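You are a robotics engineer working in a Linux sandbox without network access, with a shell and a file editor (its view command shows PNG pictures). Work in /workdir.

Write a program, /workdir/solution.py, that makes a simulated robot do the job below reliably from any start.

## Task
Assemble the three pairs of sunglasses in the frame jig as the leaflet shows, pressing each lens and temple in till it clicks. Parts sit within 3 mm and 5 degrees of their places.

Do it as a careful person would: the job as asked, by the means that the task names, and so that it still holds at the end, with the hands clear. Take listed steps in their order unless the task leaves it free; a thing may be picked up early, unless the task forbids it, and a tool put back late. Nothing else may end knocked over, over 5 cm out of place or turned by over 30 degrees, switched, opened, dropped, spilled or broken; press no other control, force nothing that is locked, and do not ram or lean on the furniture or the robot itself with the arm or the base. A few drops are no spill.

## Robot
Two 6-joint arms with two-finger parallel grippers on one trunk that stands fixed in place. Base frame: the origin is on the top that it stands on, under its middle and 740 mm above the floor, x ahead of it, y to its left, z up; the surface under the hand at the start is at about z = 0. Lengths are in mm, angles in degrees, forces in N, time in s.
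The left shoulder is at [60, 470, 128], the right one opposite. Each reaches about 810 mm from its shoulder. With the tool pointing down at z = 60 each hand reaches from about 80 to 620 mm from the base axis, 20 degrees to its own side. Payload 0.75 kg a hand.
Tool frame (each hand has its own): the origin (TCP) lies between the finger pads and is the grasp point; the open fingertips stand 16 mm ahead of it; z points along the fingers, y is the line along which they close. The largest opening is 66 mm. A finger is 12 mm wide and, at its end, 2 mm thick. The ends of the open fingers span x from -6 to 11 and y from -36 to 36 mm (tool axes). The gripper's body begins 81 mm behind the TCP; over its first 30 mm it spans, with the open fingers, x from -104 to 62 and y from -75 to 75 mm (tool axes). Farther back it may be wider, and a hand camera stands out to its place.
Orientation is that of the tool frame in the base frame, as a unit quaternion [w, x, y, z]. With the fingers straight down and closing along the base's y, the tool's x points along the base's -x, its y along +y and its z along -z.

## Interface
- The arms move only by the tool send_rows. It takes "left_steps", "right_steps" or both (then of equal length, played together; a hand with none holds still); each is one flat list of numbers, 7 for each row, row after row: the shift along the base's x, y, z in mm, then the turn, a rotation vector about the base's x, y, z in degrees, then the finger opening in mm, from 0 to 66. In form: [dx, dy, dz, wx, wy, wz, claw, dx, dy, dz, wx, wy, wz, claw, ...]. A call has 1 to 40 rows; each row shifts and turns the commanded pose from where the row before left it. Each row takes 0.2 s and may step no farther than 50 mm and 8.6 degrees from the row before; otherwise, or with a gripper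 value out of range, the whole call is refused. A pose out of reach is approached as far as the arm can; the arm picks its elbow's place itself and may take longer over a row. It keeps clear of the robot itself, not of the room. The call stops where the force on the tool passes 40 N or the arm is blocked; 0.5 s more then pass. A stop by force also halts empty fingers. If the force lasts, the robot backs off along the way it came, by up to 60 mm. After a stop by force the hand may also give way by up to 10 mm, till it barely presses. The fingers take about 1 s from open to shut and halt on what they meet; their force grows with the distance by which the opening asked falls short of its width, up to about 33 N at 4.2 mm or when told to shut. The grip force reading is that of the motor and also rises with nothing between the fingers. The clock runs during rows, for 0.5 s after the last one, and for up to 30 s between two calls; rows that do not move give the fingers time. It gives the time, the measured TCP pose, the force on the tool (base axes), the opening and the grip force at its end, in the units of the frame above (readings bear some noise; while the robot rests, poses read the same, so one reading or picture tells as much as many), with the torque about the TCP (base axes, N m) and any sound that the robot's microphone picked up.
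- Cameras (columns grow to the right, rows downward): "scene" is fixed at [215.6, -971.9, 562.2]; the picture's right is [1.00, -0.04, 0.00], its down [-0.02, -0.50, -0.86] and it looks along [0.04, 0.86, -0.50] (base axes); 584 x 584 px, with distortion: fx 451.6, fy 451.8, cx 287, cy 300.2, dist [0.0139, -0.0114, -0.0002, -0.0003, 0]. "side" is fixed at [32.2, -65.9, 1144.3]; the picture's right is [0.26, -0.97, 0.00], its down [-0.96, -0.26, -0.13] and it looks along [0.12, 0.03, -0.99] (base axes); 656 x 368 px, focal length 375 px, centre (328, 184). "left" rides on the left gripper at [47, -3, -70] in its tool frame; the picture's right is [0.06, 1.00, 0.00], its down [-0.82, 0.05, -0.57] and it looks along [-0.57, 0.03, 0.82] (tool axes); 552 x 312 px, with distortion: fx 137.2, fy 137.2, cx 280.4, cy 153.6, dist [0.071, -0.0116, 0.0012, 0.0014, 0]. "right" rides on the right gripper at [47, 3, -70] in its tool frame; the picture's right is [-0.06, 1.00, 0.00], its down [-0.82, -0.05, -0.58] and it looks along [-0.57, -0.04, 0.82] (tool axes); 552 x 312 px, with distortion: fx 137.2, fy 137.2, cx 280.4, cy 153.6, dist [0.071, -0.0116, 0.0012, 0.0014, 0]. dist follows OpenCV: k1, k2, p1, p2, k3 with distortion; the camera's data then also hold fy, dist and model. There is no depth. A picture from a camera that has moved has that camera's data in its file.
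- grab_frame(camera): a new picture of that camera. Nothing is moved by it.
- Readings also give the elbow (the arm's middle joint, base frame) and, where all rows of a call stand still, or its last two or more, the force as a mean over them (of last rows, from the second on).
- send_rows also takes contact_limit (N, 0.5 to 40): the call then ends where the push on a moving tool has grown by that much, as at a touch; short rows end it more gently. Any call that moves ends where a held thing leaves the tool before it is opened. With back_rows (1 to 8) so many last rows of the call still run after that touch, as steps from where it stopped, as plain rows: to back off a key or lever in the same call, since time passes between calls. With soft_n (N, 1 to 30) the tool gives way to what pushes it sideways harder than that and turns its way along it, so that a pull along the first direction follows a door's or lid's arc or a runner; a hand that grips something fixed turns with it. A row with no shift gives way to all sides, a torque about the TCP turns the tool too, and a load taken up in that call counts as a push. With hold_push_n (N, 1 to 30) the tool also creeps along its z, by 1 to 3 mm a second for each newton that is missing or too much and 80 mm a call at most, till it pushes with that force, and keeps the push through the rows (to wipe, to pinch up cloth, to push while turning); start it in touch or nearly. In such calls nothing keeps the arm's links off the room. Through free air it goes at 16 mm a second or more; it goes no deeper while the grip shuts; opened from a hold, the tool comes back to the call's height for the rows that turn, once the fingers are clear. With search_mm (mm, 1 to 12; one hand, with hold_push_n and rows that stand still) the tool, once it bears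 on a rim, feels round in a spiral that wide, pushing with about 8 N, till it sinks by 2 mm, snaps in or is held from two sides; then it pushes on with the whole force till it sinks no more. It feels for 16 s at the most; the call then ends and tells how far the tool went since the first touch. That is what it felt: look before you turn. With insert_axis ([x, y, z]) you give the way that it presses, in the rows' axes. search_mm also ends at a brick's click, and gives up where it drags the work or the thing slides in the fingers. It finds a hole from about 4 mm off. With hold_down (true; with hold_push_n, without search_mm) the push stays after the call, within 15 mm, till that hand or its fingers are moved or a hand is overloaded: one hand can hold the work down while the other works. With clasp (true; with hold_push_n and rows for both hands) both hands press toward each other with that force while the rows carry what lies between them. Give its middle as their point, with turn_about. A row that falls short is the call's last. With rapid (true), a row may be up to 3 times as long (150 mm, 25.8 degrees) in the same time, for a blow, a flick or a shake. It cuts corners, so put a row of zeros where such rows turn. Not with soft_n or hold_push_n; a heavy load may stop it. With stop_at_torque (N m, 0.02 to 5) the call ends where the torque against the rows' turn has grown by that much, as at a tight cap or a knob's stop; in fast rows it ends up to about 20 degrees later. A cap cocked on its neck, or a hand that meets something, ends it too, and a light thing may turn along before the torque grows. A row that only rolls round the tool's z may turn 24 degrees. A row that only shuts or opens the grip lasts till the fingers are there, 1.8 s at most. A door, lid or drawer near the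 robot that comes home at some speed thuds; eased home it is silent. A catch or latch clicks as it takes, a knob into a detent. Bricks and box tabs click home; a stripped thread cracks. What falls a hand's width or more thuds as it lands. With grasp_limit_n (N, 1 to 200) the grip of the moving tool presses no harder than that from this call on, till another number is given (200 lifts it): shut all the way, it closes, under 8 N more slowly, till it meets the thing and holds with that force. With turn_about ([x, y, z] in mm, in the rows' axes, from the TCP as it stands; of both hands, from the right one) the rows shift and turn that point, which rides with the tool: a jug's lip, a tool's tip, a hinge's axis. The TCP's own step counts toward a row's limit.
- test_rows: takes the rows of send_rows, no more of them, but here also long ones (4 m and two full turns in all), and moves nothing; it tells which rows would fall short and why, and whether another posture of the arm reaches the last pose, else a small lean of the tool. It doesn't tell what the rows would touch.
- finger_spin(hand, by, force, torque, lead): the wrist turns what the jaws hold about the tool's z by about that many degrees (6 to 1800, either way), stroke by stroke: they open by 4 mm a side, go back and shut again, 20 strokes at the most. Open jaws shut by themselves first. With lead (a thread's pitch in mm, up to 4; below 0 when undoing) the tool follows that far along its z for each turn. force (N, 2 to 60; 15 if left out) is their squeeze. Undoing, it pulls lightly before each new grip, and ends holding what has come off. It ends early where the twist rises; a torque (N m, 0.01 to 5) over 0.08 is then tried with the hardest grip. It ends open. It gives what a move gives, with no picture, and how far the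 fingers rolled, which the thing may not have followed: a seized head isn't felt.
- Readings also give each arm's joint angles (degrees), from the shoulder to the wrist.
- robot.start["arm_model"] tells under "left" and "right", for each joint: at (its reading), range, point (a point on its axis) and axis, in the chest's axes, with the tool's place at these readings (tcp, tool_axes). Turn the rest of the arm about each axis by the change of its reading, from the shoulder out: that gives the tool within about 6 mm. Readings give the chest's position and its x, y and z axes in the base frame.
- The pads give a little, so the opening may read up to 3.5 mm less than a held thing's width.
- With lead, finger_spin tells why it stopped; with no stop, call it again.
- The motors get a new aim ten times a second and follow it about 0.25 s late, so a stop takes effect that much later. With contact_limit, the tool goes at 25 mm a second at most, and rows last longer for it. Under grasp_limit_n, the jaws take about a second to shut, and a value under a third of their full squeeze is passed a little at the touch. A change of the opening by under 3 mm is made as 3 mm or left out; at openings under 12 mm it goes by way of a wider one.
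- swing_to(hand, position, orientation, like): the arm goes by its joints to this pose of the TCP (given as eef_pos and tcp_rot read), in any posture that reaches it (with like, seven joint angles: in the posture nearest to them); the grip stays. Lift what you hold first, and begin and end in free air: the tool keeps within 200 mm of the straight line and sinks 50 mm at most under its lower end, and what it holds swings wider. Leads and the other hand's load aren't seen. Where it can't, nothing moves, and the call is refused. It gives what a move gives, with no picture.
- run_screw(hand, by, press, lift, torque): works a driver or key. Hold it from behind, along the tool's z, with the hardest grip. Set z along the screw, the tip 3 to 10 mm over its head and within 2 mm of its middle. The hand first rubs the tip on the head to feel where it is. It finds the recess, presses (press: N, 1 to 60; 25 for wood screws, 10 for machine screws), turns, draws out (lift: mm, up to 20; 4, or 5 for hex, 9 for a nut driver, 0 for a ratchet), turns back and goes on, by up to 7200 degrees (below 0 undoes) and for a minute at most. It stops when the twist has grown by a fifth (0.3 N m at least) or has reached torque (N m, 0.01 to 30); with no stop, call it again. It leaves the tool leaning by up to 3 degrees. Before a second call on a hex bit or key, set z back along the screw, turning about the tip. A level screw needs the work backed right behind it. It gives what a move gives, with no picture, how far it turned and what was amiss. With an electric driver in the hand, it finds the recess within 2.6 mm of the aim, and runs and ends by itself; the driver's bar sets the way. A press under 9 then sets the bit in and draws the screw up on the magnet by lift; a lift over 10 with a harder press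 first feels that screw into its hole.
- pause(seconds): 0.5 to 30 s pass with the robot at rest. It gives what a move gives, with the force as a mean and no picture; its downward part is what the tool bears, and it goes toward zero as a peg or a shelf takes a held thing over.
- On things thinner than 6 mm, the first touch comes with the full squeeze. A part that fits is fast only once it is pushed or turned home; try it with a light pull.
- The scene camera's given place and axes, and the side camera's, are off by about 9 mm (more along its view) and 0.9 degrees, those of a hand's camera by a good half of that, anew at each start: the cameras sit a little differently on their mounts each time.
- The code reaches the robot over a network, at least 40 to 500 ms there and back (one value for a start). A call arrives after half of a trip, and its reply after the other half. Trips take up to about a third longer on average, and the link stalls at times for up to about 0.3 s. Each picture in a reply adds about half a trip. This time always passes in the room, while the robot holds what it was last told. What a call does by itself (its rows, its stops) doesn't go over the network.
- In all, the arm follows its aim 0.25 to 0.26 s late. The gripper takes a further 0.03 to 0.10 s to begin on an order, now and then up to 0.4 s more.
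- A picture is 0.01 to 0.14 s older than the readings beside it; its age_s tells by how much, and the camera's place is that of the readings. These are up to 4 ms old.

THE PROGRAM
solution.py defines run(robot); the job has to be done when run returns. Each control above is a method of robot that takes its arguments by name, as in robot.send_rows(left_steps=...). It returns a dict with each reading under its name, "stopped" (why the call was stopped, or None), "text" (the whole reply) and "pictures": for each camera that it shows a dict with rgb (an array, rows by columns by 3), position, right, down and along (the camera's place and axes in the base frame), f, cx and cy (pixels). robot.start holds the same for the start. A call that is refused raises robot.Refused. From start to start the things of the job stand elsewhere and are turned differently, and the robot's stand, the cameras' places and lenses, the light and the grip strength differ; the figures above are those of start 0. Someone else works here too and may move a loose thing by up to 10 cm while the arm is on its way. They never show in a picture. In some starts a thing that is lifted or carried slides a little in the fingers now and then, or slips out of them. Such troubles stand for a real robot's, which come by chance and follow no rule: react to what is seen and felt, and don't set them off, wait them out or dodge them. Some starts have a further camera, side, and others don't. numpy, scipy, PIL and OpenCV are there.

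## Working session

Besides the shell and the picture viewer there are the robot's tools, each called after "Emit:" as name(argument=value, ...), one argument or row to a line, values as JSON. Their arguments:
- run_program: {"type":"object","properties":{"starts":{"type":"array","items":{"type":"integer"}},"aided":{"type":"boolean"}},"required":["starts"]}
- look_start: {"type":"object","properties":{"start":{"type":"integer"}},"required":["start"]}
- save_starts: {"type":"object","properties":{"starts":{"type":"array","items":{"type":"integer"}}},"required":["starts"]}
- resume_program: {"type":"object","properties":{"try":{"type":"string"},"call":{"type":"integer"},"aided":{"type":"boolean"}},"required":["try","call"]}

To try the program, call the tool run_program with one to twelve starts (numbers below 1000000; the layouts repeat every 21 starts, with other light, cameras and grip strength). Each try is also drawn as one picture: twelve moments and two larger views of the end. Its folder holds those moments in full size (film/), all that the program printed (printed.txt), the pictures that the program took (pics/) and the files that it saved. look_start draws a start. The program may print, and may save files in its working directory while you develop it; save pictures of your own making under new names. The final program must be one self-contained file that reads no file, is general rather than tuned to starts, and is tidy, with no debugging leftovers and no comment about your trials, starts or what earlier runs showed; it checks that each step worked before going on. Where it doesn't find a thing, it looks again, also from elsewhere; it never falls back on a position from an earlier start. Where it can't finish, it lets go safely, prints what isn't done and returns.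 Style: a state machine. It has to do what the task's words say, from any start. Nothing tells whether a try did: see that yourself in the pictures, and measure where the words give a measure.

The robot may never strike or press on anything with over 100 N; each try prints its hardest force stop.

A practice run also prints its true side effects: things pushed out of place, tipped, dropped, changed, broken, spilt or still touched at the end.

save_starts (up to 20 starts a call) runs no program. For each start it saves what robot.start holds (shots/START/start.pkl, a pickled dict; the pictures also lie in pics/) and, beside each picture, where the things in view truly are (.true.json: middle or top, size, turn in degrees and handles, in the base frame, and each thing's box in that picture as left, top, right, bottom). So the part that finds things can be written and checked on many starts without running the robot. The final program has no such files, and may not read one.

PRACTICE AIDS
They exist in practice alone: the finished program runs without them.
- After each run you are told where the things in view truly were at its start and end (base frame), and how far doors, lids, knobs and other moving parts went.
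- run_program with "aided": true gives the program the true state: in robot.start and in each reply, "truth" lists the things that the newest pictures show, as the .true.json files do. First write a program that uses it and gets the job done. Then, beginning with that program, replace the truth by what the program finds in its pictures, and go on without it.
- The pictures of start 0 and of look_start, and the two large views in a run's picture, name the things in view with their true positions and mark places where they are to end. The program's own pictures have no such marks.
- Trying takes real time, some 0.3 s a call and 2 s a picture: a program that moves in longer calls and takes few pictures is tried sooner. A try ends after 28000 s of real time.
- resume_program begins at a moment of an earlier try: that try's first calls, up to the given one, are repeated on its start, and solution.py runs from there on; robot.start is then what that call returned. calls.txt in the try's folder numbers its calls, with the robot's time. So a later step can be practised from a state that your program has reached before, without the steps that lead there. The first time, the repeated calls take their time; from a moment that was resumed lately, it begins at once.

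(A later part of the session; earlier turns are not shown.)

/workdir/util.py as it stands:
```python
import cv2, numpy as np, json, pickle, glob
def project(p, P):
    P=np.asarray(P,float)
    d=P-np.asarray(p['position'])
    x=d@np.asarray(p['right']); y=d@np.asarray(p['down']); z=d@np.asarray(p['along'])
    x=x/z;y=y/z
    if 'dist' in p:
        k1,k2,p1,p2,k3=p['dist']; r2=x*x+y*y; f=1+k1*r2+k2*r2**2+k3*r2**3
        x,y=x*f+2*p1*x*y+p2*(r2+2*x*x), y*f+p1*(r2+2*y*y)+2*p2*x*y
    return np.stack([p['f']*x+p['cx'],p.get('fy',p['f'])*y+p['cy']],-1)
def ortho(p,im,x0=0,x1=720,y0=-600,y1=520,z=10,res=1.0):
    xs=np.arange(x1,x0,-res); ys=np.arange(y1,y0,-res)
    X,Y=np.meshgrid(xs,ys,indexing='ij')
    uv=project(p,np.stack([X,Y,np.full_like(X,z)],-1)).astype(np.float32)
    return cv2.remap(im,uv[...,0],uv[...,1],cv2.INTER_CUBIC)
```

Emit:
run_program(
  starts=[1],
  aided=true,
)

```text
start 1: the program ran to its end; ended at 27 s after 26 calls; force stops 0; side effects: none; picture: runs/004_start1/film.png
truly, at the start (base frame, mm): black sunglass front middle [201.0, 43.0, 6.0], turned -98.0 degrees; brown sunglass front middle [230.0, 237.0, 10.0], turned 113.0 degrees; red sunglass front middle [322.0, 81.0, 21.0], turned -89.0 degrees; green left-hand lens middle [430.0, -193.0, 25.0], turned -90.0 degrees; green right-hand lens middle [430.0, -267.0, 25.0], turned -90.0 degrees; orange left-hand lens middle [278.0, -193.0, 25.0], turned -90.0 degrees; orange right-hand lens middle [278.0, -267.0, 25.0], turned -90.0 degrees; grey left-hand lens middle [354.0, -193.0, 25.0], turned -90.0 degrees; grey right-hand lens middle [354.0, -267.0, 25.0], turned -90.0 degrees; black left-hand plug-in temple middle [288.0, -459.0, 4.0], turned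 37.0 degrees; black right-hand plug-in temple middle [606.0, -361.0, 3.0], turned 133.0 degrees; brown left-hand plug-in temple middle [220.0, -390.0, 4.0], turned 110.0 degrees; brown right-hand plug-in temple middle [283.0, -483.0, 2.0], turned -93.0 degrees; red left-hand plug-in temple middle [231.0, -100.0, 7.0], turned -68.0 degrees; red right-hand plug-in temple middle [94.0, -134.0, 3.0], turned -56.0 degrees; cotton mop middle [415.0, 440.0, 9.0], turned -90.0 degrees
truly, at the end (base frame, mm): black sunglass front middle [201.0, 43.0, 6.0], turned -98.0 degrees; brown sunglass front middle [230.0, 237.0, 10.0], turned 113.0 degrees; red sunglass front middle [322.0, 81.0, 21.0], turned -89.0 degrees; green left-hand lens middle [430.0, -193.0, 25.0], turned -90.0 degrees; green right-hand lens middle [430.0, -267.0, 25.0], turned -90.0 degrees; orange left-hand lens middle [278.0, -193.0, 25.0], turned -90.0 degrees; orange right-hand lens middle [278.0, -267.0, 25.0], turned -90.0 degrees; grey left-hand lens middle [354.0, -193.0, 25.0], turned -90.0 degrees; grey right-hand lens middle [354.0, -267.0, 25.0], turned -90.0 degrees; black left-hand plug-in temple middle [288.0, -459.0, 4.0], turned 37.0 degrees; black right-hand plug-in temple middle [606.0, -361.0, 3.0], turned 133.0 degrees; brown left-hand plug-in temple middle [220.0, -390.0, 4.0], turned 110.0 degrees; brown right-hand plug-in temple middle [283.0, -483.0, 2.0], turned -93.0 degrees; red left-hand plug-in temple middle [231.0, -100.0, 7.0], turned -68.0 degrees; red right-hand plug-in temple middle [94.0, -134.0, 3.0], turned -56.0 degrees; front rest middle [381.0, 228.0, 9.0], turned -73.0 degrees
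dth: 66.0
left_gripper_force: 0.1
left_joint angles: [37.7, 2.5, 0.0, 93.9, -0.8, 85.1, 37.7]
left_elbow: [117.1, 426.0, 424.9]
right_eef_pos: [349.7, -182.7, 64.6]
right_tcp_rot: [0.005, 0.0, 1.0, -0.002]
right_force: [1.3, 0.8, 3.2]
right_ft_torque: [-0.17, 0.18, -0.03]
right_grip_width: 66.0
right_gripper_force: 0.0
right_joint angles: [45.1, 16.0, 0.0, 100.9, -0.6, 62.9, 45.3]
right_elbow: [159.0, -371.1, 399.9]
right joints allow a turn about the tool's z of: [130.0, -220.0]
chest position: [0.0, 0.2, 128.1]
chest axes: [[1.0, 0.0, 0.0], [0.0, 1.0, 0.0], [0.0, 0.0, 1.0]]
grab right 0.63 ['stopped', 'text', 'taken', 'truth', 'pictures']
move right [200, -130, 80] real 1.18 pics []
t: 24.8
left_eef_pos: [351.4, 249.0, 193.1]
left_tcp_rot: [-0.004, -0.001, 1.0, 0.013]
left_force: [1.3, -1.7, -3.5]
left_ft_torque: [-0.06, -0.16, 0.03]
left_grip_width: 66.0
left_gripper_force: 0.1
left_joint angles: [37.7, 2.4, 0.0, 93.8, -0.8, 85.2, 37.7]
left_elbow: [117.1, 426.0, 424.9]
right_eef_pos: [200.2, -132.5, 70.2]
right_tcp_rot: [0.001, 0.001, 1.0, -0.014]
right_force: [4.1, 8.7, -2.1]
right_ft_torque: [0.24, -0.1, -0.01]
right_grip_width: 66.0
right_gripper_force: 0.0
right_joint angles: [67.8, 9.4, 0.0, 109.4, -0.7, 62.8, 68.2]
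right_elbow: [100.8, -370.1, 414.0]
right joints allow a turn about the tool's z of: [100.0, -240.0]
chest position: [0.0, 0.2, 128.1]
chest axes: [[1.0, 0.0, 0.0], [0.0, 1.0, 0.0], [0.0, 0.0, 1.0]]
grab right 0.48 ['stopped', 'text', 'taken', 'truth', 'pictures']
move right [200, -130, 40] real 0.76 pics []
t: 26.2
left_eef_pos: [351.5, 249.0, 193.5]
left_tcp_rot: [-0.004, -0.001, 1.0, 0.013]
left_force: [0.9, -1.2, -3.1]
left_ft_torque: [-0.08, -0.12, 0.03]
left_grip_width: 66.0
left_gripper_force: 0.1
left_joint angles: [37.6, 2.4, 0.0, 93.8, -0.8, 85.2, 37.7]
left_elbow: [117.1, 426.0, 424.9]
right_eef_pos: [197.9, -132.2, 42.5]
right_tcp_rot: [0.006, 0.0, 1.0, -0.002]
right_force: [0.4, 1.4, 3.5]
right_ft_torque: [-0.18, 0.14, -0.03]
right_grip_width: 66.0
right_gripper_force: 0.1
right_joint angles: [68.2, 11.2, 0.0, 113.0, -0.8, 55.8, 68.6]
right_elbow: [103.0, -361.9, 411.1]
right joints allow a turn about the tool's z of: [100.0, -240.0]
chest position: [0.0, 0.2, 128.1]
chest axes: [[1.0, 0.0, 0.0], [0.0, 1.0, 0.0], [0.0, 0.0, 1.0]]
grab right 0.51 ['stopped', 'text', 'taken', 'truth', 'pictures']
grab scene 0.7 ['stopped', 'text', 'taken', 'truth', 'pictures']
grab side 0.45 ['stopped', 'text', 'taken', 'truth', 'pictures']
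```

```bash
cd /workdir && ls -R runs/004_start1 | head -80; head -c 5000 runs/004_start1/printed.txt; cat runs/004_start1/calls.txt | cut -c1-200; grep -E "^(move|grab)" runs/004_start1/printed.txt
```

```text
runs/004_start1:
calls.txt
film
film.png
log.pkl
pics
printed.txt
solution.py

runs/004_start1/film:
00_0s.png
01_5s.png
02_5s.png
03_12s.png
04_12s.png
05_17s.png
06_17s.png
07_23s.png
08_23s.png
09_27s.png
10_27s.png
11_27s.png

runs/004_start1/pics:
000_left.json
000_left.png
000_right.json
000_right.png
000_scene.json
000_scene.png
000_side.json
000_side.png
002_left.json
002_left.png
005_left.json
005_left.png
007_left.json
007_left.png
009_left.json
009_left.png
011_left.json
011_left.png
014_left.json
014_left.png
016_left.json
016_left.png
019_left.json
019_left.png
021_right.json
021_right.png
024_right.json
024_right.png
026_right.json
026_right.png
028_right.json
028_right.png
029_scene.json
029_scene.png
030_side.json
030_side.png
/workdir/runs/004_start1 ['.link', 'solution.py', 'printed.txt', 'pics'] 2
['Refused', 'start']
{'stopped': None, 't': 0.0, 'left_eef_pos': [396.2, 470.4, 204.6], 'left_tcp_rot': [-0.004, 0.001, 1.0, -0.001], 'left_force': [0.8, -0.4, 0.4], 'left_ft_torque': [0.03, 0.05, -0.01], 'left_grip_width': 66.0, 'left_gripper_force': 0.1, 'left_joint angles': [-0.1, -3.9, 0.0, 99.1, 0.1, 85.4, -0.2], 'left_elbow': [98.9, 470.1, 431.0], 'right_eef_pos': [317.9, -493.9, 320.1], 'right_tcp_rot': [-0.003, 0.001, 1.0, -0.001], 'right_force': [-0.4, 1.1, 0.4], 'right_ft_torque': [-0.01, -0.01, -0.02], 'right_grip_width': 66.0, 'right_gripper_force': 0.0, 'right_joint angles': [-5.2, -16.3, 0.0, 89.4, -0.1, 107.2, -5.2], 'right_elbow': [33.0, -468.1, 433.0], 'chest position': [0.0, 0.2, 128.1], 'chest axes': [[1.0, -0.0002, 0.0], [0.0002,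 1.0, 0.0], [0.0, 0.0, 1.0]], 'truth': [{'name': 'black sunglass front', 'centre': [201.0, 43.0, 6.0], 'size': [141.0, 47.0, 12.0], 'yaw': -98.0, 'tilt': 0, 'foot_top_z': [0.0, 12.0]}, {'name': 'brown sunglass front', 'centre': [230.0, 237.0, 10.0], 'size': [141.0, 47.0, 12.0], 'yaw': 113.0, 'tilt': 9, 'foot_top_z': [0.0, 21.0]}, {'name': 'red sunglass front', 'centre': [322.0, 81.0, 21.0], 'size': [141.0, 47.0, 12.0], 'yaw': -89.0, 'tilt': 3, 'foot_top_z': [11.0, 31.0]}, {'name': 'green left-hand lens', 'centre': [430.0, -193.0, 25.0], 'size': [46.0, 36.0, 3.0], 'yaw': -90.0, 'tilt': 0, 'foot_top_z': [23.0, 27.0]}, {'name': 'green right-hand lens', 'centre': [430.0, -267.0, 25.0], 'size': [46.0, 36.0, 3.0], 'yaw': -90.0, 'tilt': 0, 'foot_top_z': [23.0, 27.0]}, {'name': 'orange left-hand lens', 'centre': [278.0, -193.0, 25.0], 'size': [46.0, 36.0, 3.0], 'yaw': -90.0, 'tilt': 0, 'foot_top_z': [23.0, 27.0]}, {'name': 'orange right-hand lens', 'centre': [278.0, -267.0, 25.0], 'size': [46.0, 36.0, 3.0], 'yaw': -90.0, 'tilt': 0, 'foot_top_z': [23.0, 27.0]}, {'name': 'grey left-hand lens', 'centre': [354.0, -193.0, 25.0], 'size': [46.0, 36.0, 3.0], 'yaw': -90.0, 'tilt': 0, 'foot_top_z': [23.0, 27.0]}, {'name': 'grey right-hand lens', 'centre': [354.0, -267.0, 25.0], 'size': [46.0, 36.0, 3.0], 'yaw': -90.0, 'tilt': 0, 'foot_top_z': [23.0, 27.0]}, {'name': 'black left-hand plug-in temple', 'centre': [288.0, -459.0, 4.0], 'size': [16.0, 41.0, 147.0], 'yaw': 37.0, 'tilt': 93, 'foot_top_z': [-13.0, 20.0]}, {'name': 'black right-hand plug-in temple', 'centre': [606.0, -361.0, 3.0], 'size': [16.0, 41.0, 147.0], 'yaw': 133.0, 'tilt': 88, 'foot_top_z': [-12.0, 17.0]}, {'name': 'brown left-hand plug-in temple', 'centre': [220.0, -390.0, 4.0], 'size': [16.0, 41.0, 147.0], 'yaw': 110.0, 'tilt':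 93, 'foot_top_z': [-13.0, 20.0]}, {'name': 'brown right-hand plug-in temple', 'centre': [283.0, -483.0, 2.0], 'size': [16.0, 41.0, 147.0], 'yaw': -93.0, 'tilt': 84, 'foot_top_z': [-14.0, 19.0]}, {'name': 'red left-hand plug-in temple', 'centre': [231.0, -100.0, 7.0], 'size': [16.0, 41.0, 147.0], 'yaw': -68.0, 'tilt': 92, 'foot_top_z': [-5.0, 18.0]}, {'name': 'red right-hand plug-in temple', 'centre': [94.0, -134.0, 3.0], 'size': [16.0, 41.0, 147.0], 'yaw': -56.0, 'tilt': 88, 'foot_top_z': [-12.0, 17.0]}, {'name': 'cotton mop', 'centre': [415.0, 440.0, 9.0], 'size': [58.0, 58.0, 18.0], 'yaw': -90.0, 'tilt': 0, 'foot_top_z': [0.0, 18.0]}]}
move left [350, 300, 200] real 0.93 pics []
t: 1.9
left_eef_pos: [346.7, 303.2, 199.4]
left_tcp_rot: [0.001, 0.001, 1.0, 0.003]
left_force: [-6.8, 4.3, -3.1]
left_ft_torque: [0.05, -0.04, -0.02]
left_grip_width: 66.0
left_gripper_force: 0.1
left_joint angles: [30.4, -4.8, 0.0, 101.1, -0.4, 83.9, 30.3]
left_elbow: [89.0, 453.0, 431.9]
right_eef_pos: [317.9, -494.2, 320.1]
right_tcp_rot: [-0.003, 0.002, 1.0, 0.0]
right_force: [0.9, 1.5, -1.5]
right_ft_torque: [-0.08, -0.15, -0.03]
right_grip_width: 66.0
right_gripper_force: 0.0
right_joint angles: [-5.3, -16.3, 0.0, 89.4, -0.1, 107.2, -5.2]
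right_elbow: [32.8, -466.8, 433.0]
left joints allow a turn about the tool's z of: [200.0, -140.0]
chest position: [0.0, 0.2, 128.1]
chest axes: [[1.0, 0.0, 0.0], [0.0, 1.0, 0.0], [0.0, 0.0, 1.0]]
grab left 0.45 ['stopped', 'text', 'taken', 'truth', 'pictures']
taken
[{'name': 'black sunglass front', 'centre': [201.0, 43.0, 6.0], 'size': [141.0, 47.0, 12.0], 'yaw': -98.0, 'tilt': 0, 'foot_top_z': [0.0, 12.0]}, {'name': 'brown sunglass front', 'centre': [230.0, 237.0, 10.0], 'size': [141.0, 47.0, 12.0], 'yaw': 113.0, 'tilt': 9, 'foot_top_z': [0.0, 21.0]}, {'name': 'red sunglass front', 'centre': [322.0, 81.0, 21.0], 'size': [141.0, 47.0, 12.0], 'yaw': -89.0, 'tilt': 3, 'foot_top_z': [11.0, 31.0]}, {'name': 'green left-hand lens', 'centre': [430.0, -193.0, 25.0], 'size': [46.0, 36.0, 3.0], 'yaw': -90.0, 'tilt': 0, 'foot_top_z': [23.0, 27.0]}, {'name': 'green right-hand lens', 'centre': [430.0, -267.0, 25.0], 'size': [46.0, 36.0, 3.0], 'yaw': -90.0, 'tilt': 0, 'foot_top_z': [23.0, 27.0]}, {'name': 'orange left-hand lens', 'centre': [278.0, -193.0, 25.0], 'size': [46.0, 36.0, 3.0], 'yaw': -90.0, 'tilt':1 1.9 s send_rows
2 2.1 s grab_frame
3 5.4 s send_rows
4 5.6 s grab_frame
5 7.1 s send_rows
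6 7.3 s grab_frame
7 8.5 s send_rows
8 8.7 s grab_frame
9 10.1 s send_rows
10 10.3 s grab_frame
11 12.1 s send_rows
12 12.3 s grab_frame
13 14.3 s send_rows
14 14.5 s grab_frame
15 17.5 s send_rows
16 17.7 s grab_frame
17 20.9 s send_rows
18 21.1 s grab_frame
19 22.5 s send_rows
20 22.7 s grab_frame
21 24.8 s send_rows
22 25.0 s grab_frame
23 26.2 s send_rows
24 26.5 s grab_frame
25 26.8 s grab_frame
26 27.1 s grab_frame
move left [350, 300, 200] real 0.93 pics []
grab left 0.45 ['stopped', 'text', 'taken', 'truth', 'pictures']
move left [330, 0, 200] real 1.76 pics []
grab left 0.63 ['stopped', 'text', 'taken', 'truth', 'pictures']
move left [330, 0, 120] real 0.87 pics []
grab left 0.43 ['stopped', 'text', 'taken', 'truth', 'pictures']
move left [330, 0, 70] real 0.68 pics []
grab left 0.41 ['stopped', 'text', 'taken', 'truth', 'pictures']
move left [260, 0, 60] real 0.82 pics []
grab left 0.55 ['stopped', 'text', 'taken', 'truth', 'pictures']
move left [330, 0, 120] real 0.95 pics []
grab left 0.65 ['stopped', 'text', 'taken', 'truth', 'pictures']
move left [420, 0, 130] real 1.13 pics []
grab left 0.46 ['stopped', 'text', 'taken', 'truth', 'pictures']
move left [350, 250, 200] real 1.62 pics []
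grab left 0.68 ['stopped', 'text', 'taken', 'truth', 'pictures']
move right [350, -200, 120] real 1.86 pics []
grab right 0.47 ['stopped', 'text', 'taken', 'truth', 'pictures']
move right [350, -180, 60] real 0.87 pics []
grab right 0.63 ['stopped', 'text', 'taken', 'truth', 'pictures']
move right [200, -130, 80] real 1.18 pics []
grab right 0.48 ['stopped', 'text', 'taken', 'truth', 'pictures']
move right [200, -130, 40] real 0.76 pics []
grab right 0.51 ['stopped', 'text', 'taken', 'truth', 'pictures']
grab scene 0.7 ['stopped', 'text', 'taken', 'truth', 'pictures']
grab side 0.45 ['stopped', 'text', 'taken', 'truth', 'pictures']
```

View /workdir/runs/004_start1/film.png

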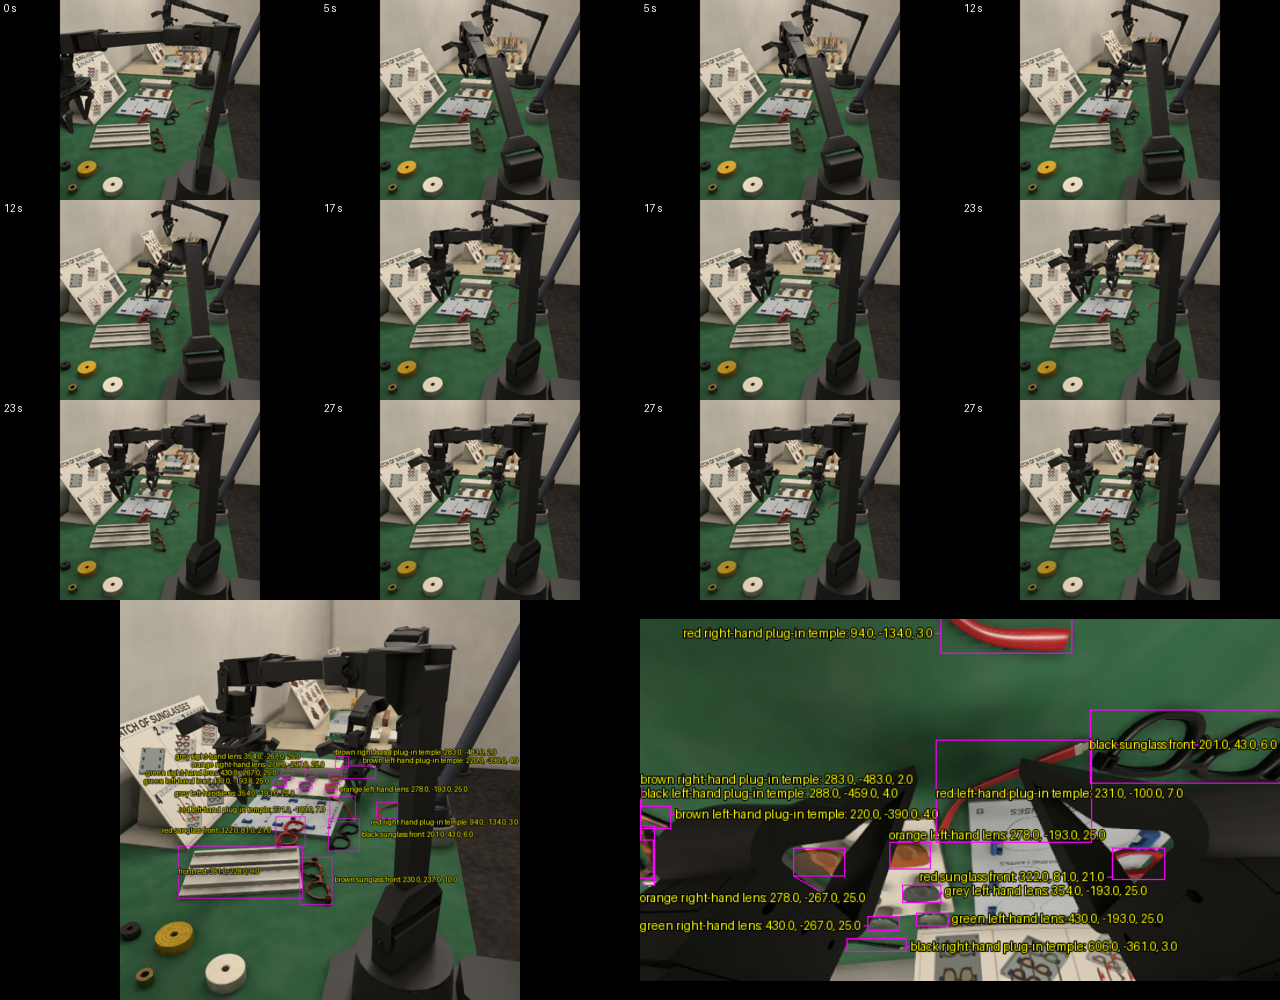

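```bash
cd /workdir && cat >> util.py << 'EOF'
def sheet(files,out,cols=2,s=1.75,flip=True,crop=None):
    ims=[]
    for f in files:
        im=cv2.imread(f) if isinstance(f,str) else f
        if crop: im=im[crop[1]:crop[3],crop[0]:crop[2]]
        if flip: im=im[::-1,::-1]
        im=cv2.resize(im,None,fx=s,fy=s,interpolation=cv2.INTER_CUBIC)
        if isinstance(f,str): cv2.putText(im,f.split('/')[-1][:-4],(5,18),0,0.6,(0,255,255),1)
        ims.append(im)
    H=max(i.shape[0] for i in ims);W=max(i.shape[1] for i in ims)
    ims=[cv2.copyMakeBorder(i,0,H-i.shape[0],0,W-i.shape[1],cv2.BORDER_CONSTANT) for i in ims]
    while len(ims)%cols: ims.append(ims[0]*0)
    cv2.imwrite(out,np.vstack([np.hstack(ims[j:j+cols]) for j in range(0,len(ims),cols)]))
EOF
python3 -c "
from util import *
d='runs/004_start1/pics/'
sheet([d+n+'.png' for n in ['005_left','007_left','009_left','011_left','014_left','016_left']],'v/a.png')
sheet([d+n+'.png' for n in ['021_right','024_right','026_right','028_right']],'v/b.png')
"
```

```text
(no output)
```

View /workdir/v/a.png

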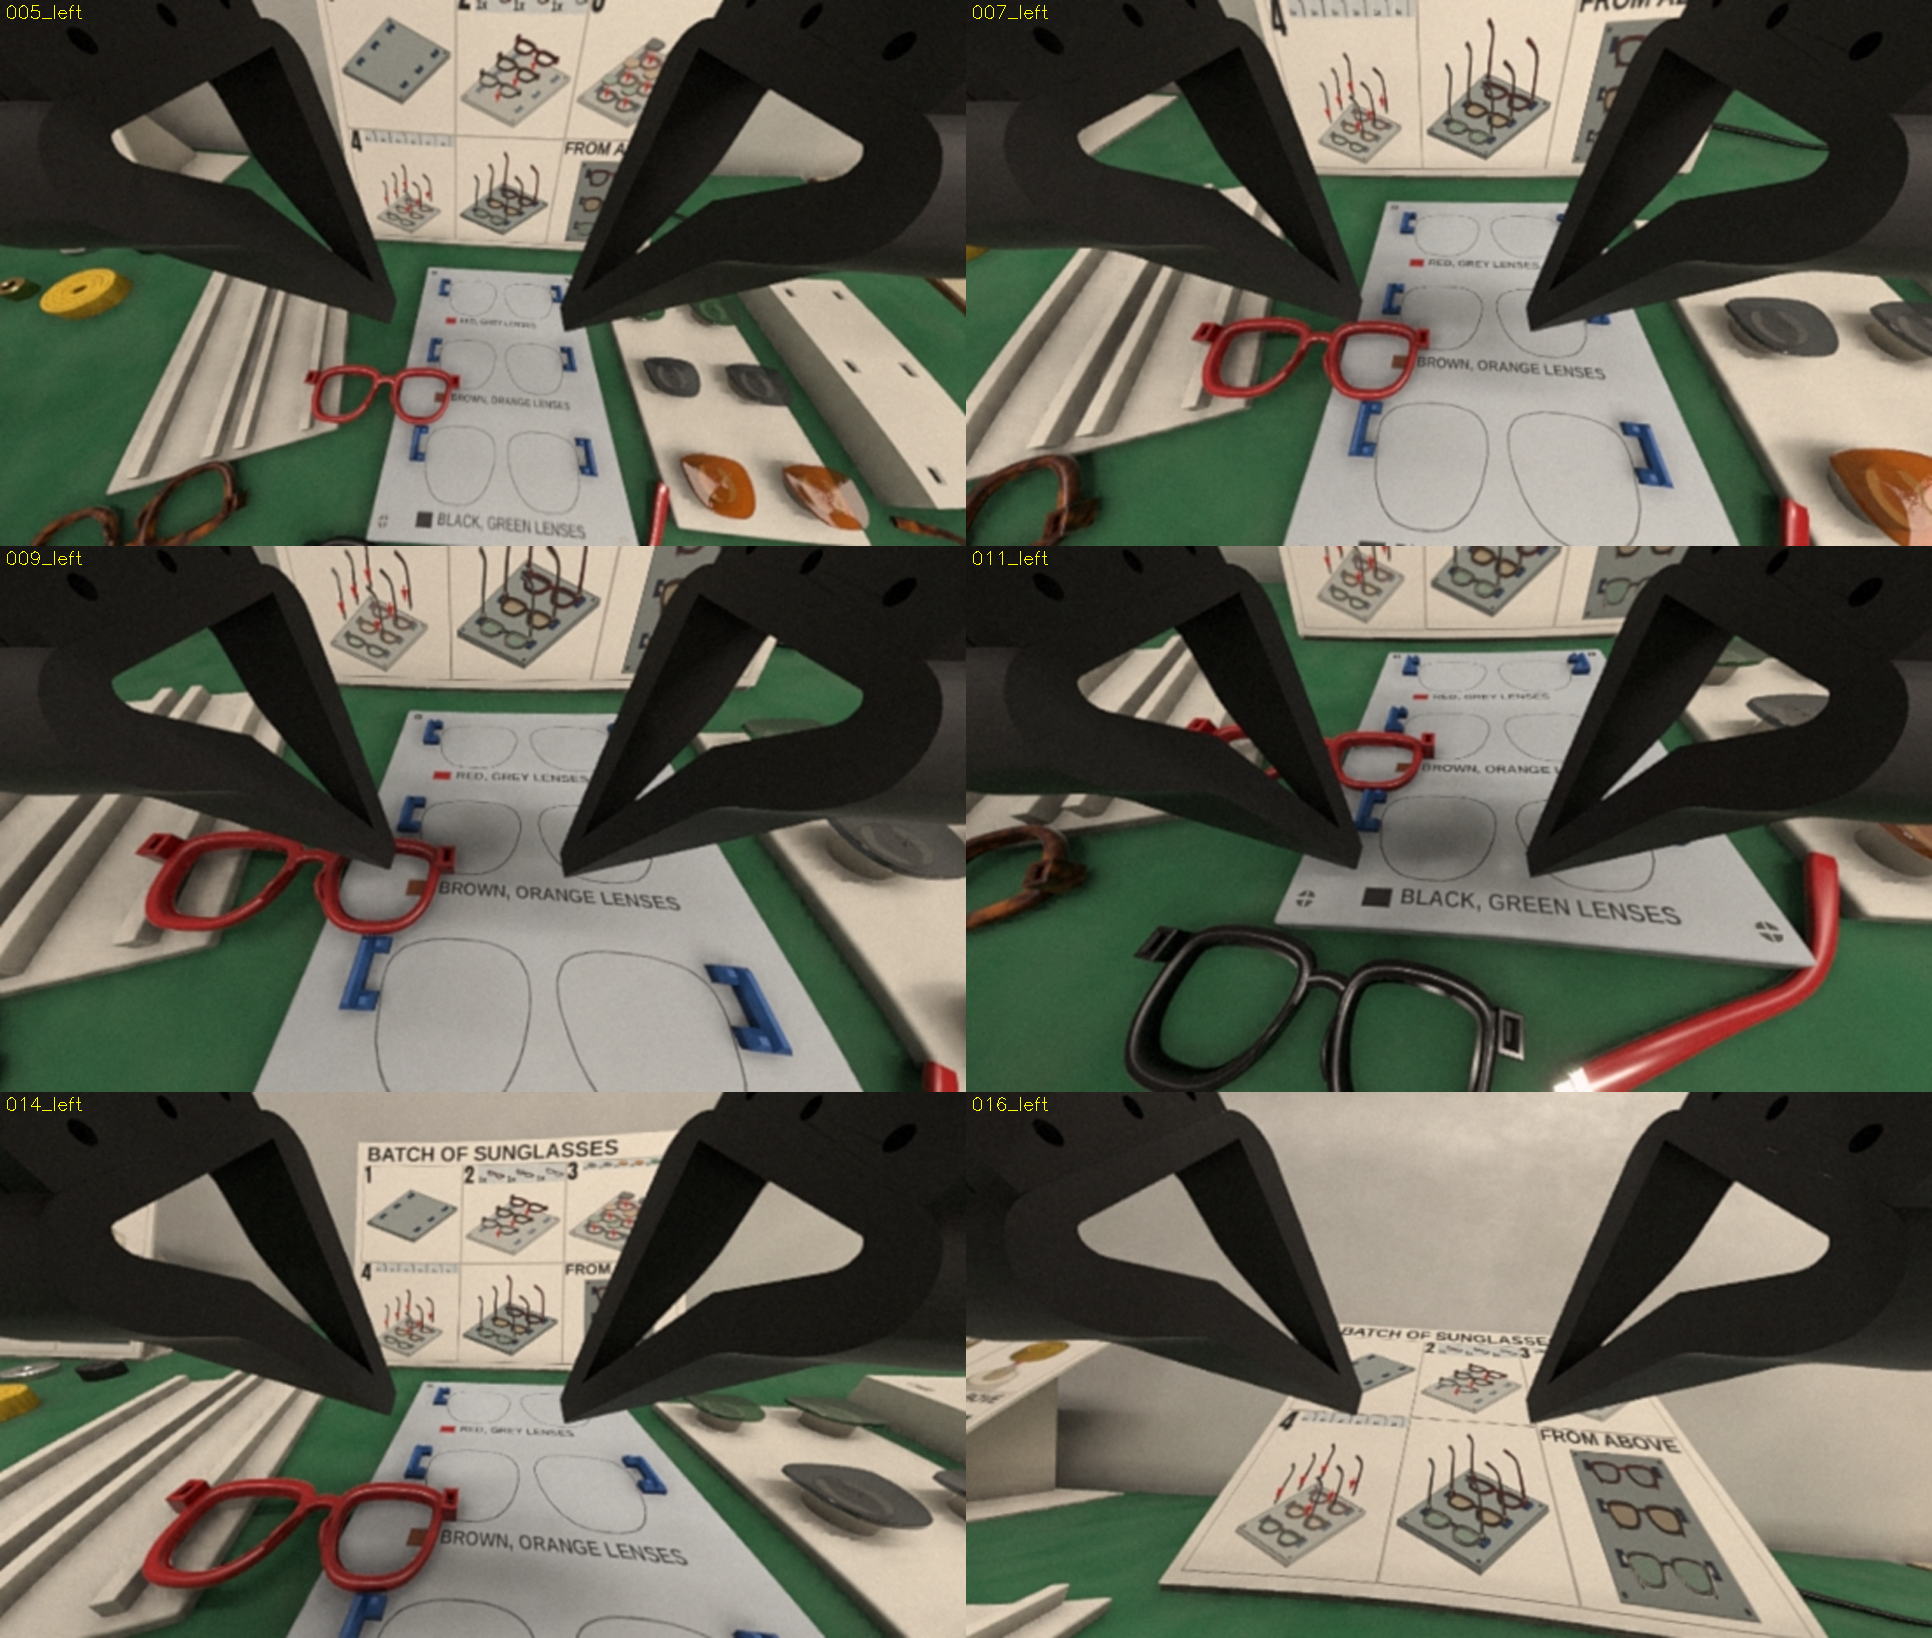

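View /workdir/v/b.png

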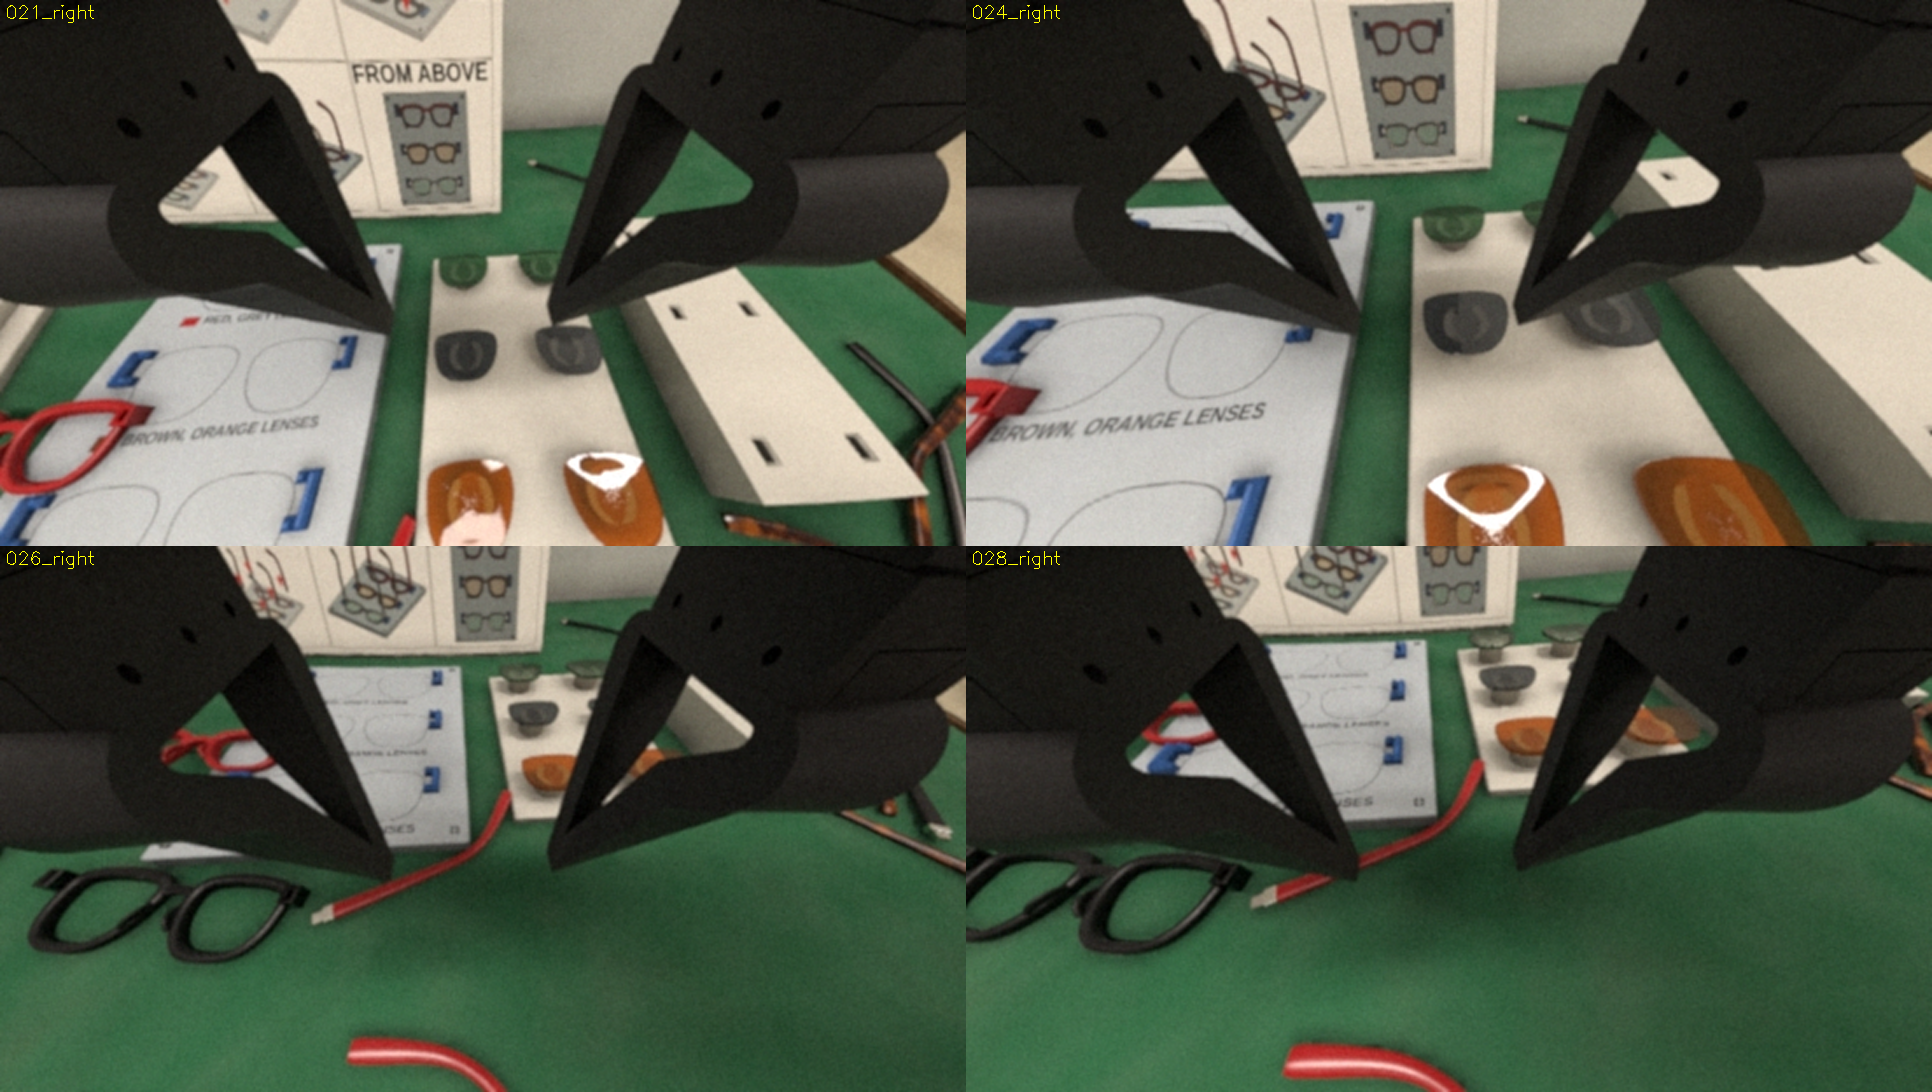

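```bash
cd /workdir && cat > dev.py << 'EOF'
import numpy as np, time, os, pickle
from scipy.spatial.transform import Rotation as Rot
def quat(q): return Rot.from_quat([q[1],q[2],q[3],q[0]]).as_matrix()
DOWN=np.diag([-1.,1,-1])
rx=lambda a:Rot.from_euler('x',a,degrees=True).as_matrix()
ry=lambda a:Rot.from_euler('y',a,degrees=True).as_matrix()
rz=lambda a:Rot.from_euler('z',a,degrees=True).as_matrix()
class Dev:
    def __init__(s,robot):
        s.robot=robot; s.last=robot.start; s.log=[]
        s.cmd={h:(np.array(s.last[h+'_eef_pos']),quat(s.last[h+'_tcp_rot'])) for h in('left','right')}
        s.claw={h:66 for h in s.cmd}
        s.log.append(dict(kind='start',r=robot.start))
    def pose(s,h): return np.array(s.last[h+'_eef_pos']),quat(s.last[h+'_tcp_rot'])
    def move(s,h,p,R=None,claw=None,v=30,w=7,hold=0,**kw):
        p0,R0=s.cmd[h]; R=R0 if R is None else R
        if claw is not None: s.claw[h]=claw
        d=np.array(p)-p0; a=Rot.from_matrix(R@R0.T).as_rotvec(degrees=True)
        n=int(min(40-hold,max(1,np.ceil(np.linalg.norm(d)/v),np.ceil(np.linalg.norm(a)/w))))
        rows=[float(x) for x in list(d/n)+list(a/n)+[s.claw[h]]]*n+([0.]*6+[s.claw[h]])*hold
        r=s.robot.send_rows(**{h+'_steps':rows},**kw)
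        s.cmd[h]=(np.array(p,float),R); s.last=r
        s.log.append(dict(kind='move',h=h,cmd=s.cmd[h],r=r,kw=kw))
        if r['stopped']: print('STOPPED',h,p,r['stopped'])
        return r
    def grab(s,c,tag=None):
        r=s.robot.grab_frame(camera=c)
        s.log.append(dict(kind='pic',cam=c,pic=r['pictures'][c],r=s.last,cmd=dict(s.cmd),truth=r.get('truth'),tag=tag))
        return r['pictures'][c]
    def save(s): pickle.dump(s.log,open('log.pkl','wb'))
EOF
cat > solution.py << 'EOF'
import sys; sys.path.insert(0,'/workdir')
from dev import *
def run(robot):
    d=Dev(robot); rng=np.random.default_rng(0)
    for h in('left','right'):
        d.move(h,d.cmd[h][0]*[1,1,0]+[0,0,260],DOWN)
    d.move('left',[300,400,250]); d.move('right',[300,-400,250])
    d.grab('side'); d.grab('scene')
    for h,sg in(('left',1),('right',-1)):
        for i in range(45):
            yaw=rng.uniform(-110,20)*sg if i>12 else rng.uniform(-20,20)
            tilt=rng.uniform(-45,25) if i>12 else rng.uniform(0,30)
            R=rz(yaw)@ry(tilt)@rx(rng.uniform(-12,12))@DOWN
            aim=np.array([rng.uniform(300,420),rng.uniform(-60,60),12])
            cam=np.array([-.57,0,.82]); look=R@(Rot.from_euler('y',20,degrees=True).apply(cam))
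            dist=rng.uniform(150,290)
            p=aim-look*dist-R@[47,0,-70]
            p[2]=max(p[2],65); p[0]=min(p[0],420)
            d.move(h,p,R,claw=[66,66,0,30][i%4],hold=2); d.grab(h)
        d.move(h,[300,400*sg,250],DOWN,claw=66)
    d.grab('side'); d.grab('scene')
    d.save()
EOF
```

```text
(no output)
```

Emit:
run_program(
  starts=[5,20],
  aided=true,
)

```text
start 5: the program ran to its end; ended at 268 s after 190 calls; force stops 0; side effects: none; picture: runs/005_start5/film.png
truly, at the start (base frame, mm): black sunglass front middle [331.0, 372.0, 19.0], turned 114.0 degrees; brown sunglass front middle [182.0, 87.0, 13.0], turned -161.0 degrees; red sunglass front middle [235.0, 339.0, 21.0], turned 125.0 degrees; green left-hand lens middle [427.0, -148.0, 25.0], turned -90.0 degrees; green right-hand lens middle [427.0, -221.0, 25.0], turned -90.0 degrees; orange left-hand lens middle [275.0, -148.0, 25.0], turned -90.0 degrees; orange right-hand lens middle [275.0, -222.0, 25.0], turned -90.0 degrees; grey left-hand lens middle [351.0, -148.0, 25.0], turned -90.0 degrees; grey right-hand lens middle [351.0, -221.0, 25.0], turned -90.0 degrees; black left-hand plug-in temple middle [568.0, -267.0, 4.0], turned -78.0 degrees; black right-hand plug-in temple middle [268.0, -391.0, 3.0], turned 67.0 degrees; brown left-hand plug-in temple middle [195.0, -121.0, 4.0], turned -38.0 degrees; brown right-hand plug-in temple middle [477.0, -401.0, 3.0], turned -112.0 degrees; red left-hand plug-in temple middle [105.0, -278.0, 4.0], turned -89.0 degrees; red right-hand plug-in temple middle [278.0, -445.0, 5.0], turned 122.0 degrees; temple holder middle [375.0, -322.0, 17.0], turned -90.0 degrees
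truly, at the end (base frame, mm): black sunglass front middle [331.0, 372.0, 19.0], turned 114.0 degrees; brown sunglass front middle [182.0, 87.0, 13.0], turned -161.0 degrees; red sunglass front middle [235.0, 339.0, 21.0], turned 125.0 degrees; green left-hand lens middle [427.0, -148.0, 25.0], turned -90.0 degrees; green right-hand lens middle [427.0, -221.0, 25.0], turned -90.0 degrees; orange left-hand lens middle [275.0, -148.0, 25.0], turned -90.0 degrees; orange right-hand lens middle [275.0, -222.0, 25.0], turned -90.0 degrees; grey left-hand lens middle [351.0, -148.0, 25.0], turned -90.0 degrees; grey right-hand lens middle [351.0, -221.0, 25.0], turned -90.0 degrees; black left-hand plug-in temple middle [568.0, -267.0, 4.0], turned -78.0 degrees; black right-hand plug-in temple middle [268.0, -391.0, 3.0], turned 67.0 degrees; brown left-hand plug-in temple middle [195.0, -121.0, 4.0], turned -38.0 degrees; brown right-hand plug-in temple middle [477.0, -401.0, 3.0], turned -112.0 degrees; red left-hand plug-in temple middle [105.0, -278.0, 4.0], turned -89.0 degrees; red right-hand plug-in temple middle [278.0, -445.0, 5.0], turned 122.0 degrees; new felt wheel middle [305.0, 540.0, 10.0], turned -90.0 degrees

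start 20: the program ran to its end; ended at 240 s after 190 calls; force stops 1, the hardest at 47 N; side effects: none; picture: runs/005_start20/film.png
truly, at the start (base frame, mm): black sunglass front middle [189.0, 75.0, 13.0], turned 143.0 degrees; brown sunglass front middle [422.0, 171.0, 11.0], turned -8.0 degrees; red sunglass front middle [460.0, 357.0, 12.0], turned 151.0 degrees; green left-hand lens middle [420.0, -149.0, 25.0], turned -93.0 degrees; green right-hand lens middle [417.0, -223.0, 25.0], turned -93.0 degrees; orange left-hand lens middle [268.0, -142.0, 25.0], turned -93.0 degrees; orange right-hand lens middle [265.0, -216.0, 25.0], turned -93.0 degrees; grey left-hand lens middle [344.0, -146.0, 25.0], turned -93.0 degrees; grey right-hand lens middle [341.0, -219.0, 25.0], turned -93.0 degrees; black left-hand plug-in temple middle [436.0, -405.0, 4.0], turned 68.0 degrees; black right-hand plug-in temple middle [247.0, -297.0, 8.0], turned 134.0 degrees; brown left-hand plug-in temple middle [484.0, -70.0, 4.0], turned 144.0 degrees; brown right-hand plug-in temple middle [553.0, -285.0, 3.0], turned 156.0 degrees; red left-hand plug-in temple middle [271.0, -334.0, 4.0], turned -31.0 degrees; red right-hand plug-in temple middle [198.0, -208.0, 3.0], turned -44.0 degrees; cotton mop middle [415.0, 490.0, 9.0], turned -90.0 degrees
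truly, at the end (base frame, mm): black sunglass front middle [189.0, 75.0, 13.0], turned 143.0 degrees; brown sunglass front middle [422.0, 171.0, 11.0], turned -8.0 degrees; red sunglass front middle [460.0, 357.0, 12.0], turned 151.0 degrees; green left-hand lens middle [420.0, -149.0, 25.0], turned -93.0 degrees; green right-hand lens middle [417.0, -223.0, 25.0], turned -93.0 degrees; orange left-hand lens middle [268.0, -142.0, 25.0], turned -93.0 degrees; orange right-hand lens middle [265.0, -216.0, 25.0], turned -93.0 degrees; grey left-hand lens middle [344.0, -146.0, 25.0], turned -93.0 degrees; grey right-hand lens middle [341.0, -219.0, 25.0], turned -93.0 degrees; black left-hand plug-in temple middle [436.0, -405.0, 4.0], turned 68.0 degrees; black right-hand plug-in temple middle [247.0, -297.0, 8.0], turned 134.0 degrees; brown left-hand plug-in temple middle [484.0, -70.0, 4.0], turned 144.0 degrees; brown right-hand plug-in temple middle [553.0, -285.0, 3.0], turned 156.0 degrees; red left-hand plug-in temple middle [271.0, -334.0, 4.0], turned -31.0 degrees; red right-hand plug-in temple middle [198.0, -208.0, 3.0], turned -44.0 degrees; front rest middle [339.0, 263.0, 9.0], turned -80.0 degrees
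STOPPED left [300, 400, 250] stopped in row 5 (left hand): the force on the tool passed its limit at 47 N (the readings are from after the stop); the commanded pose is now the measured one
```

```bash
cd /workdir; ls -la --time-style=full-iso runs/*start5 runs/*start20 | head -30
```

```text
runs/005_start20:
total 53428
drwxr-xr-x 4 agent agent     4096 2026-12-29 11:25:10.983799056 +0000 .
drwxr-xr-x 6 agent agent     4096 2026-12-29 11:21:30.719791005 +0000 ..
-rw-r--r-- 1 agent agent     4082 1970-01-01 00:00:00.000000000 +0000 calls.txt
drwxr-xr-x 2 agent agent     4096 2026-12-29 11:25:10.963799055 +0000 film
-rw-r--r-- 1 agent agent  1144102 1970-01-01 00:00:00.000000000 +0000 film.png
-rw-r--r-- 1 agent agent 53524205 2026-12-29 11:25:00.931798688 +0000 log.pkl
drwxr-xr-x 2 agent agent    12288 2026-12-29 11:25:00.794021869 +0000 pics
-rw-r--r-- 1 agent agent      189 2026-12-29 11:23:21.648632558 +0000 printed.txt
-rw-r--r-- 1 agent agent     1039 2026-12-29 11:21:30.726022500 +0000 solution.py

runs/005_start5:
total 53404
drwxr-xr-x 4 agent agent     4096 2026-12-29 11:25:21.167799428 +0000 .
drwxr-xr-x 6 agent agent     4096 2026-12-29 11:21:30.719791005 +0000 ..
-rw-r--r-- 1 agent agent     4090 1970-01-01 00:00:00.000000000 +0000 calls.txt
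drwxr-xr-x 2 agent agent     4096 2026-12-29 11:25:21.143799427 +0000 film
-rw-r--r-- 1 agent agent  1127671 1970-01-01 00:00:00.000000000 +0000 film.png
-rw-r--r-- 1 agent agent 53519745 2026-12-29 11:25:11.459799073 +0000 log.pkl
drwxr-xr-x 2 agent agent    12288 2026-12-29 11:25:11.400261826 +0000 pics
-rw-r--r-- 1 agent agent        0 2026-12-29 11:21:28.903790939 +0000 printed.txt
-rw-r--r-- 1 agent agent     1039 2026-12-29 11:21:28.619619805 +0000 solution.py
```

```bash
cd /workdir; df -h /workdir /tmp | cat; python3 -c "
import pickle,numpy as np
L=pickle.load(open('runs/005_start20/log.pkl','rb'))
for i,e in enumerate(L):
    if e['kind']=='move' and e['r']['stopped']:
        for k in (i-2,i):
            print(k,L[k]['cmd'],L[k]['r']['text'])
"
```

```text
Filesystem      Size  Used Avail Use% Mounted on
/dev/vda        252G  1.8G   80G   3% /
/dev/vda        252G  1.8G   80G   3% /
95 (array([306.90532775,  -1.10301641,  86.40327449]), array([[-0.43838024,  0.88793006,  0.13929456],
       [ 0.85666886,  0.45967554, -0.23413001],
       [-0.27192138,  0.01669134, -0.9621747 ]])) t: 123.7
left_eef_pos: [358.9, 52.8, 41.4]
left_tcp_rot: [-0.016, 0.733, 0.637, -0.238]
left_force: [11.4, 18.7, 26.1]
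left_mean force: [10.59, 18.56, 25.53]
left_ft_torque: [0.75, -0.44, 0.65]
left_grip_width: 64.4
left_gripper_force: 0.1
left_joint angles: [44.1, 39.6, 0.0, 70.5, -151.9, -76.2, 117.7]
left_elbow: [229.9, 305.1, 321.0]
right_eef_pos: [297.9, -401.6, 250.6]
right_tcp_rot: [-0.001, 0.0, 1.0, 0.003]
right_force: [1.4, -0.2, 0.7]
right_mean force: [0.87, 0.02, 1.4]
right_ft_torque: [0.0, 0.11, 0.01]
right_grip_width: 66.1
right_gripper_force: 0.1
right_joint angles: [15.7, -20.9, 0.0, 106.9, 0.4, 94.1, 15.7]
right_elbow: [11.1, -484.2, 430.0]
left joints allow a turn about the tool's z of: [290.0, -60.0]
chest position: [-0.0, 0.1, 128.1]
chest axes: [[1.0, 0.0, 0.0003], [0.0, 1.0, 0.0001], [-0.0003, -0.0001, 1.0]]
97 (array([300., 400., 250.]), array([[-1.,  0.,  0.],
       [ 0.,  1.,  0.],
       [ 0.,  0., -1.]])) t: 125.2
left_eef_pos: [328.7, 84.6, 46.5]
left_tcp_rot: [-0.003, 0.707, 0.654, -0.269]
left_force: [-6.0, 6.0, 0.0]
left_ft_torque: [-0.14, -0.16, 0.11]
left_grip_width: 66.1
left_gripper_force: 0.1
left_joint angles: [42.5, 30.3, 0.0, 87.4, -146.5, -69.2, 113.8]
left_elbow: [210.0, 333.0, 356.9]
right_eef_pos: [298.0, -401.4, 250.5]
right_tcp_rot: [-0.001, 0.0, 1.0, 0.003]
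right_force: [0.5, -0.2, 1.0]
right_ft_torque: [-0.01, 0.07, 0.03]
right_grip_width: 66.1
right_gripper_force: 0.0
right_joint angles: [15.7, -20.9, 0.0, 106.9, 0.4, 94.1, 15.7]
right_elbow: [11.1, -484.2, 430.0]
left joints allow a turn about the tool's z of: [290.0, -60.0]
chest position: [-0.0, 0.2, 128.1]
chest axes: [[1.0, 0.0002, 0.0], [-0.0002, 1.0, 0.0], [0.0, 0.0, 1.0]]
stops so far: 1, the hardest at 47 N
stopped in row 5 (left hand): the force on the tool passed its limit at 47 N (the readings are from after the stop); the commanded pose is now the measured one
```

```bash
cd /workdir; python3 -c "
from util import *
fs=sorted(glob.glob('runs/005_start5/pics/*_left.png'))
print(len(fs))
sheet(fs[1:46:3],'v/a.png',cols=4,s=0.85)
"
```

```text
46
```

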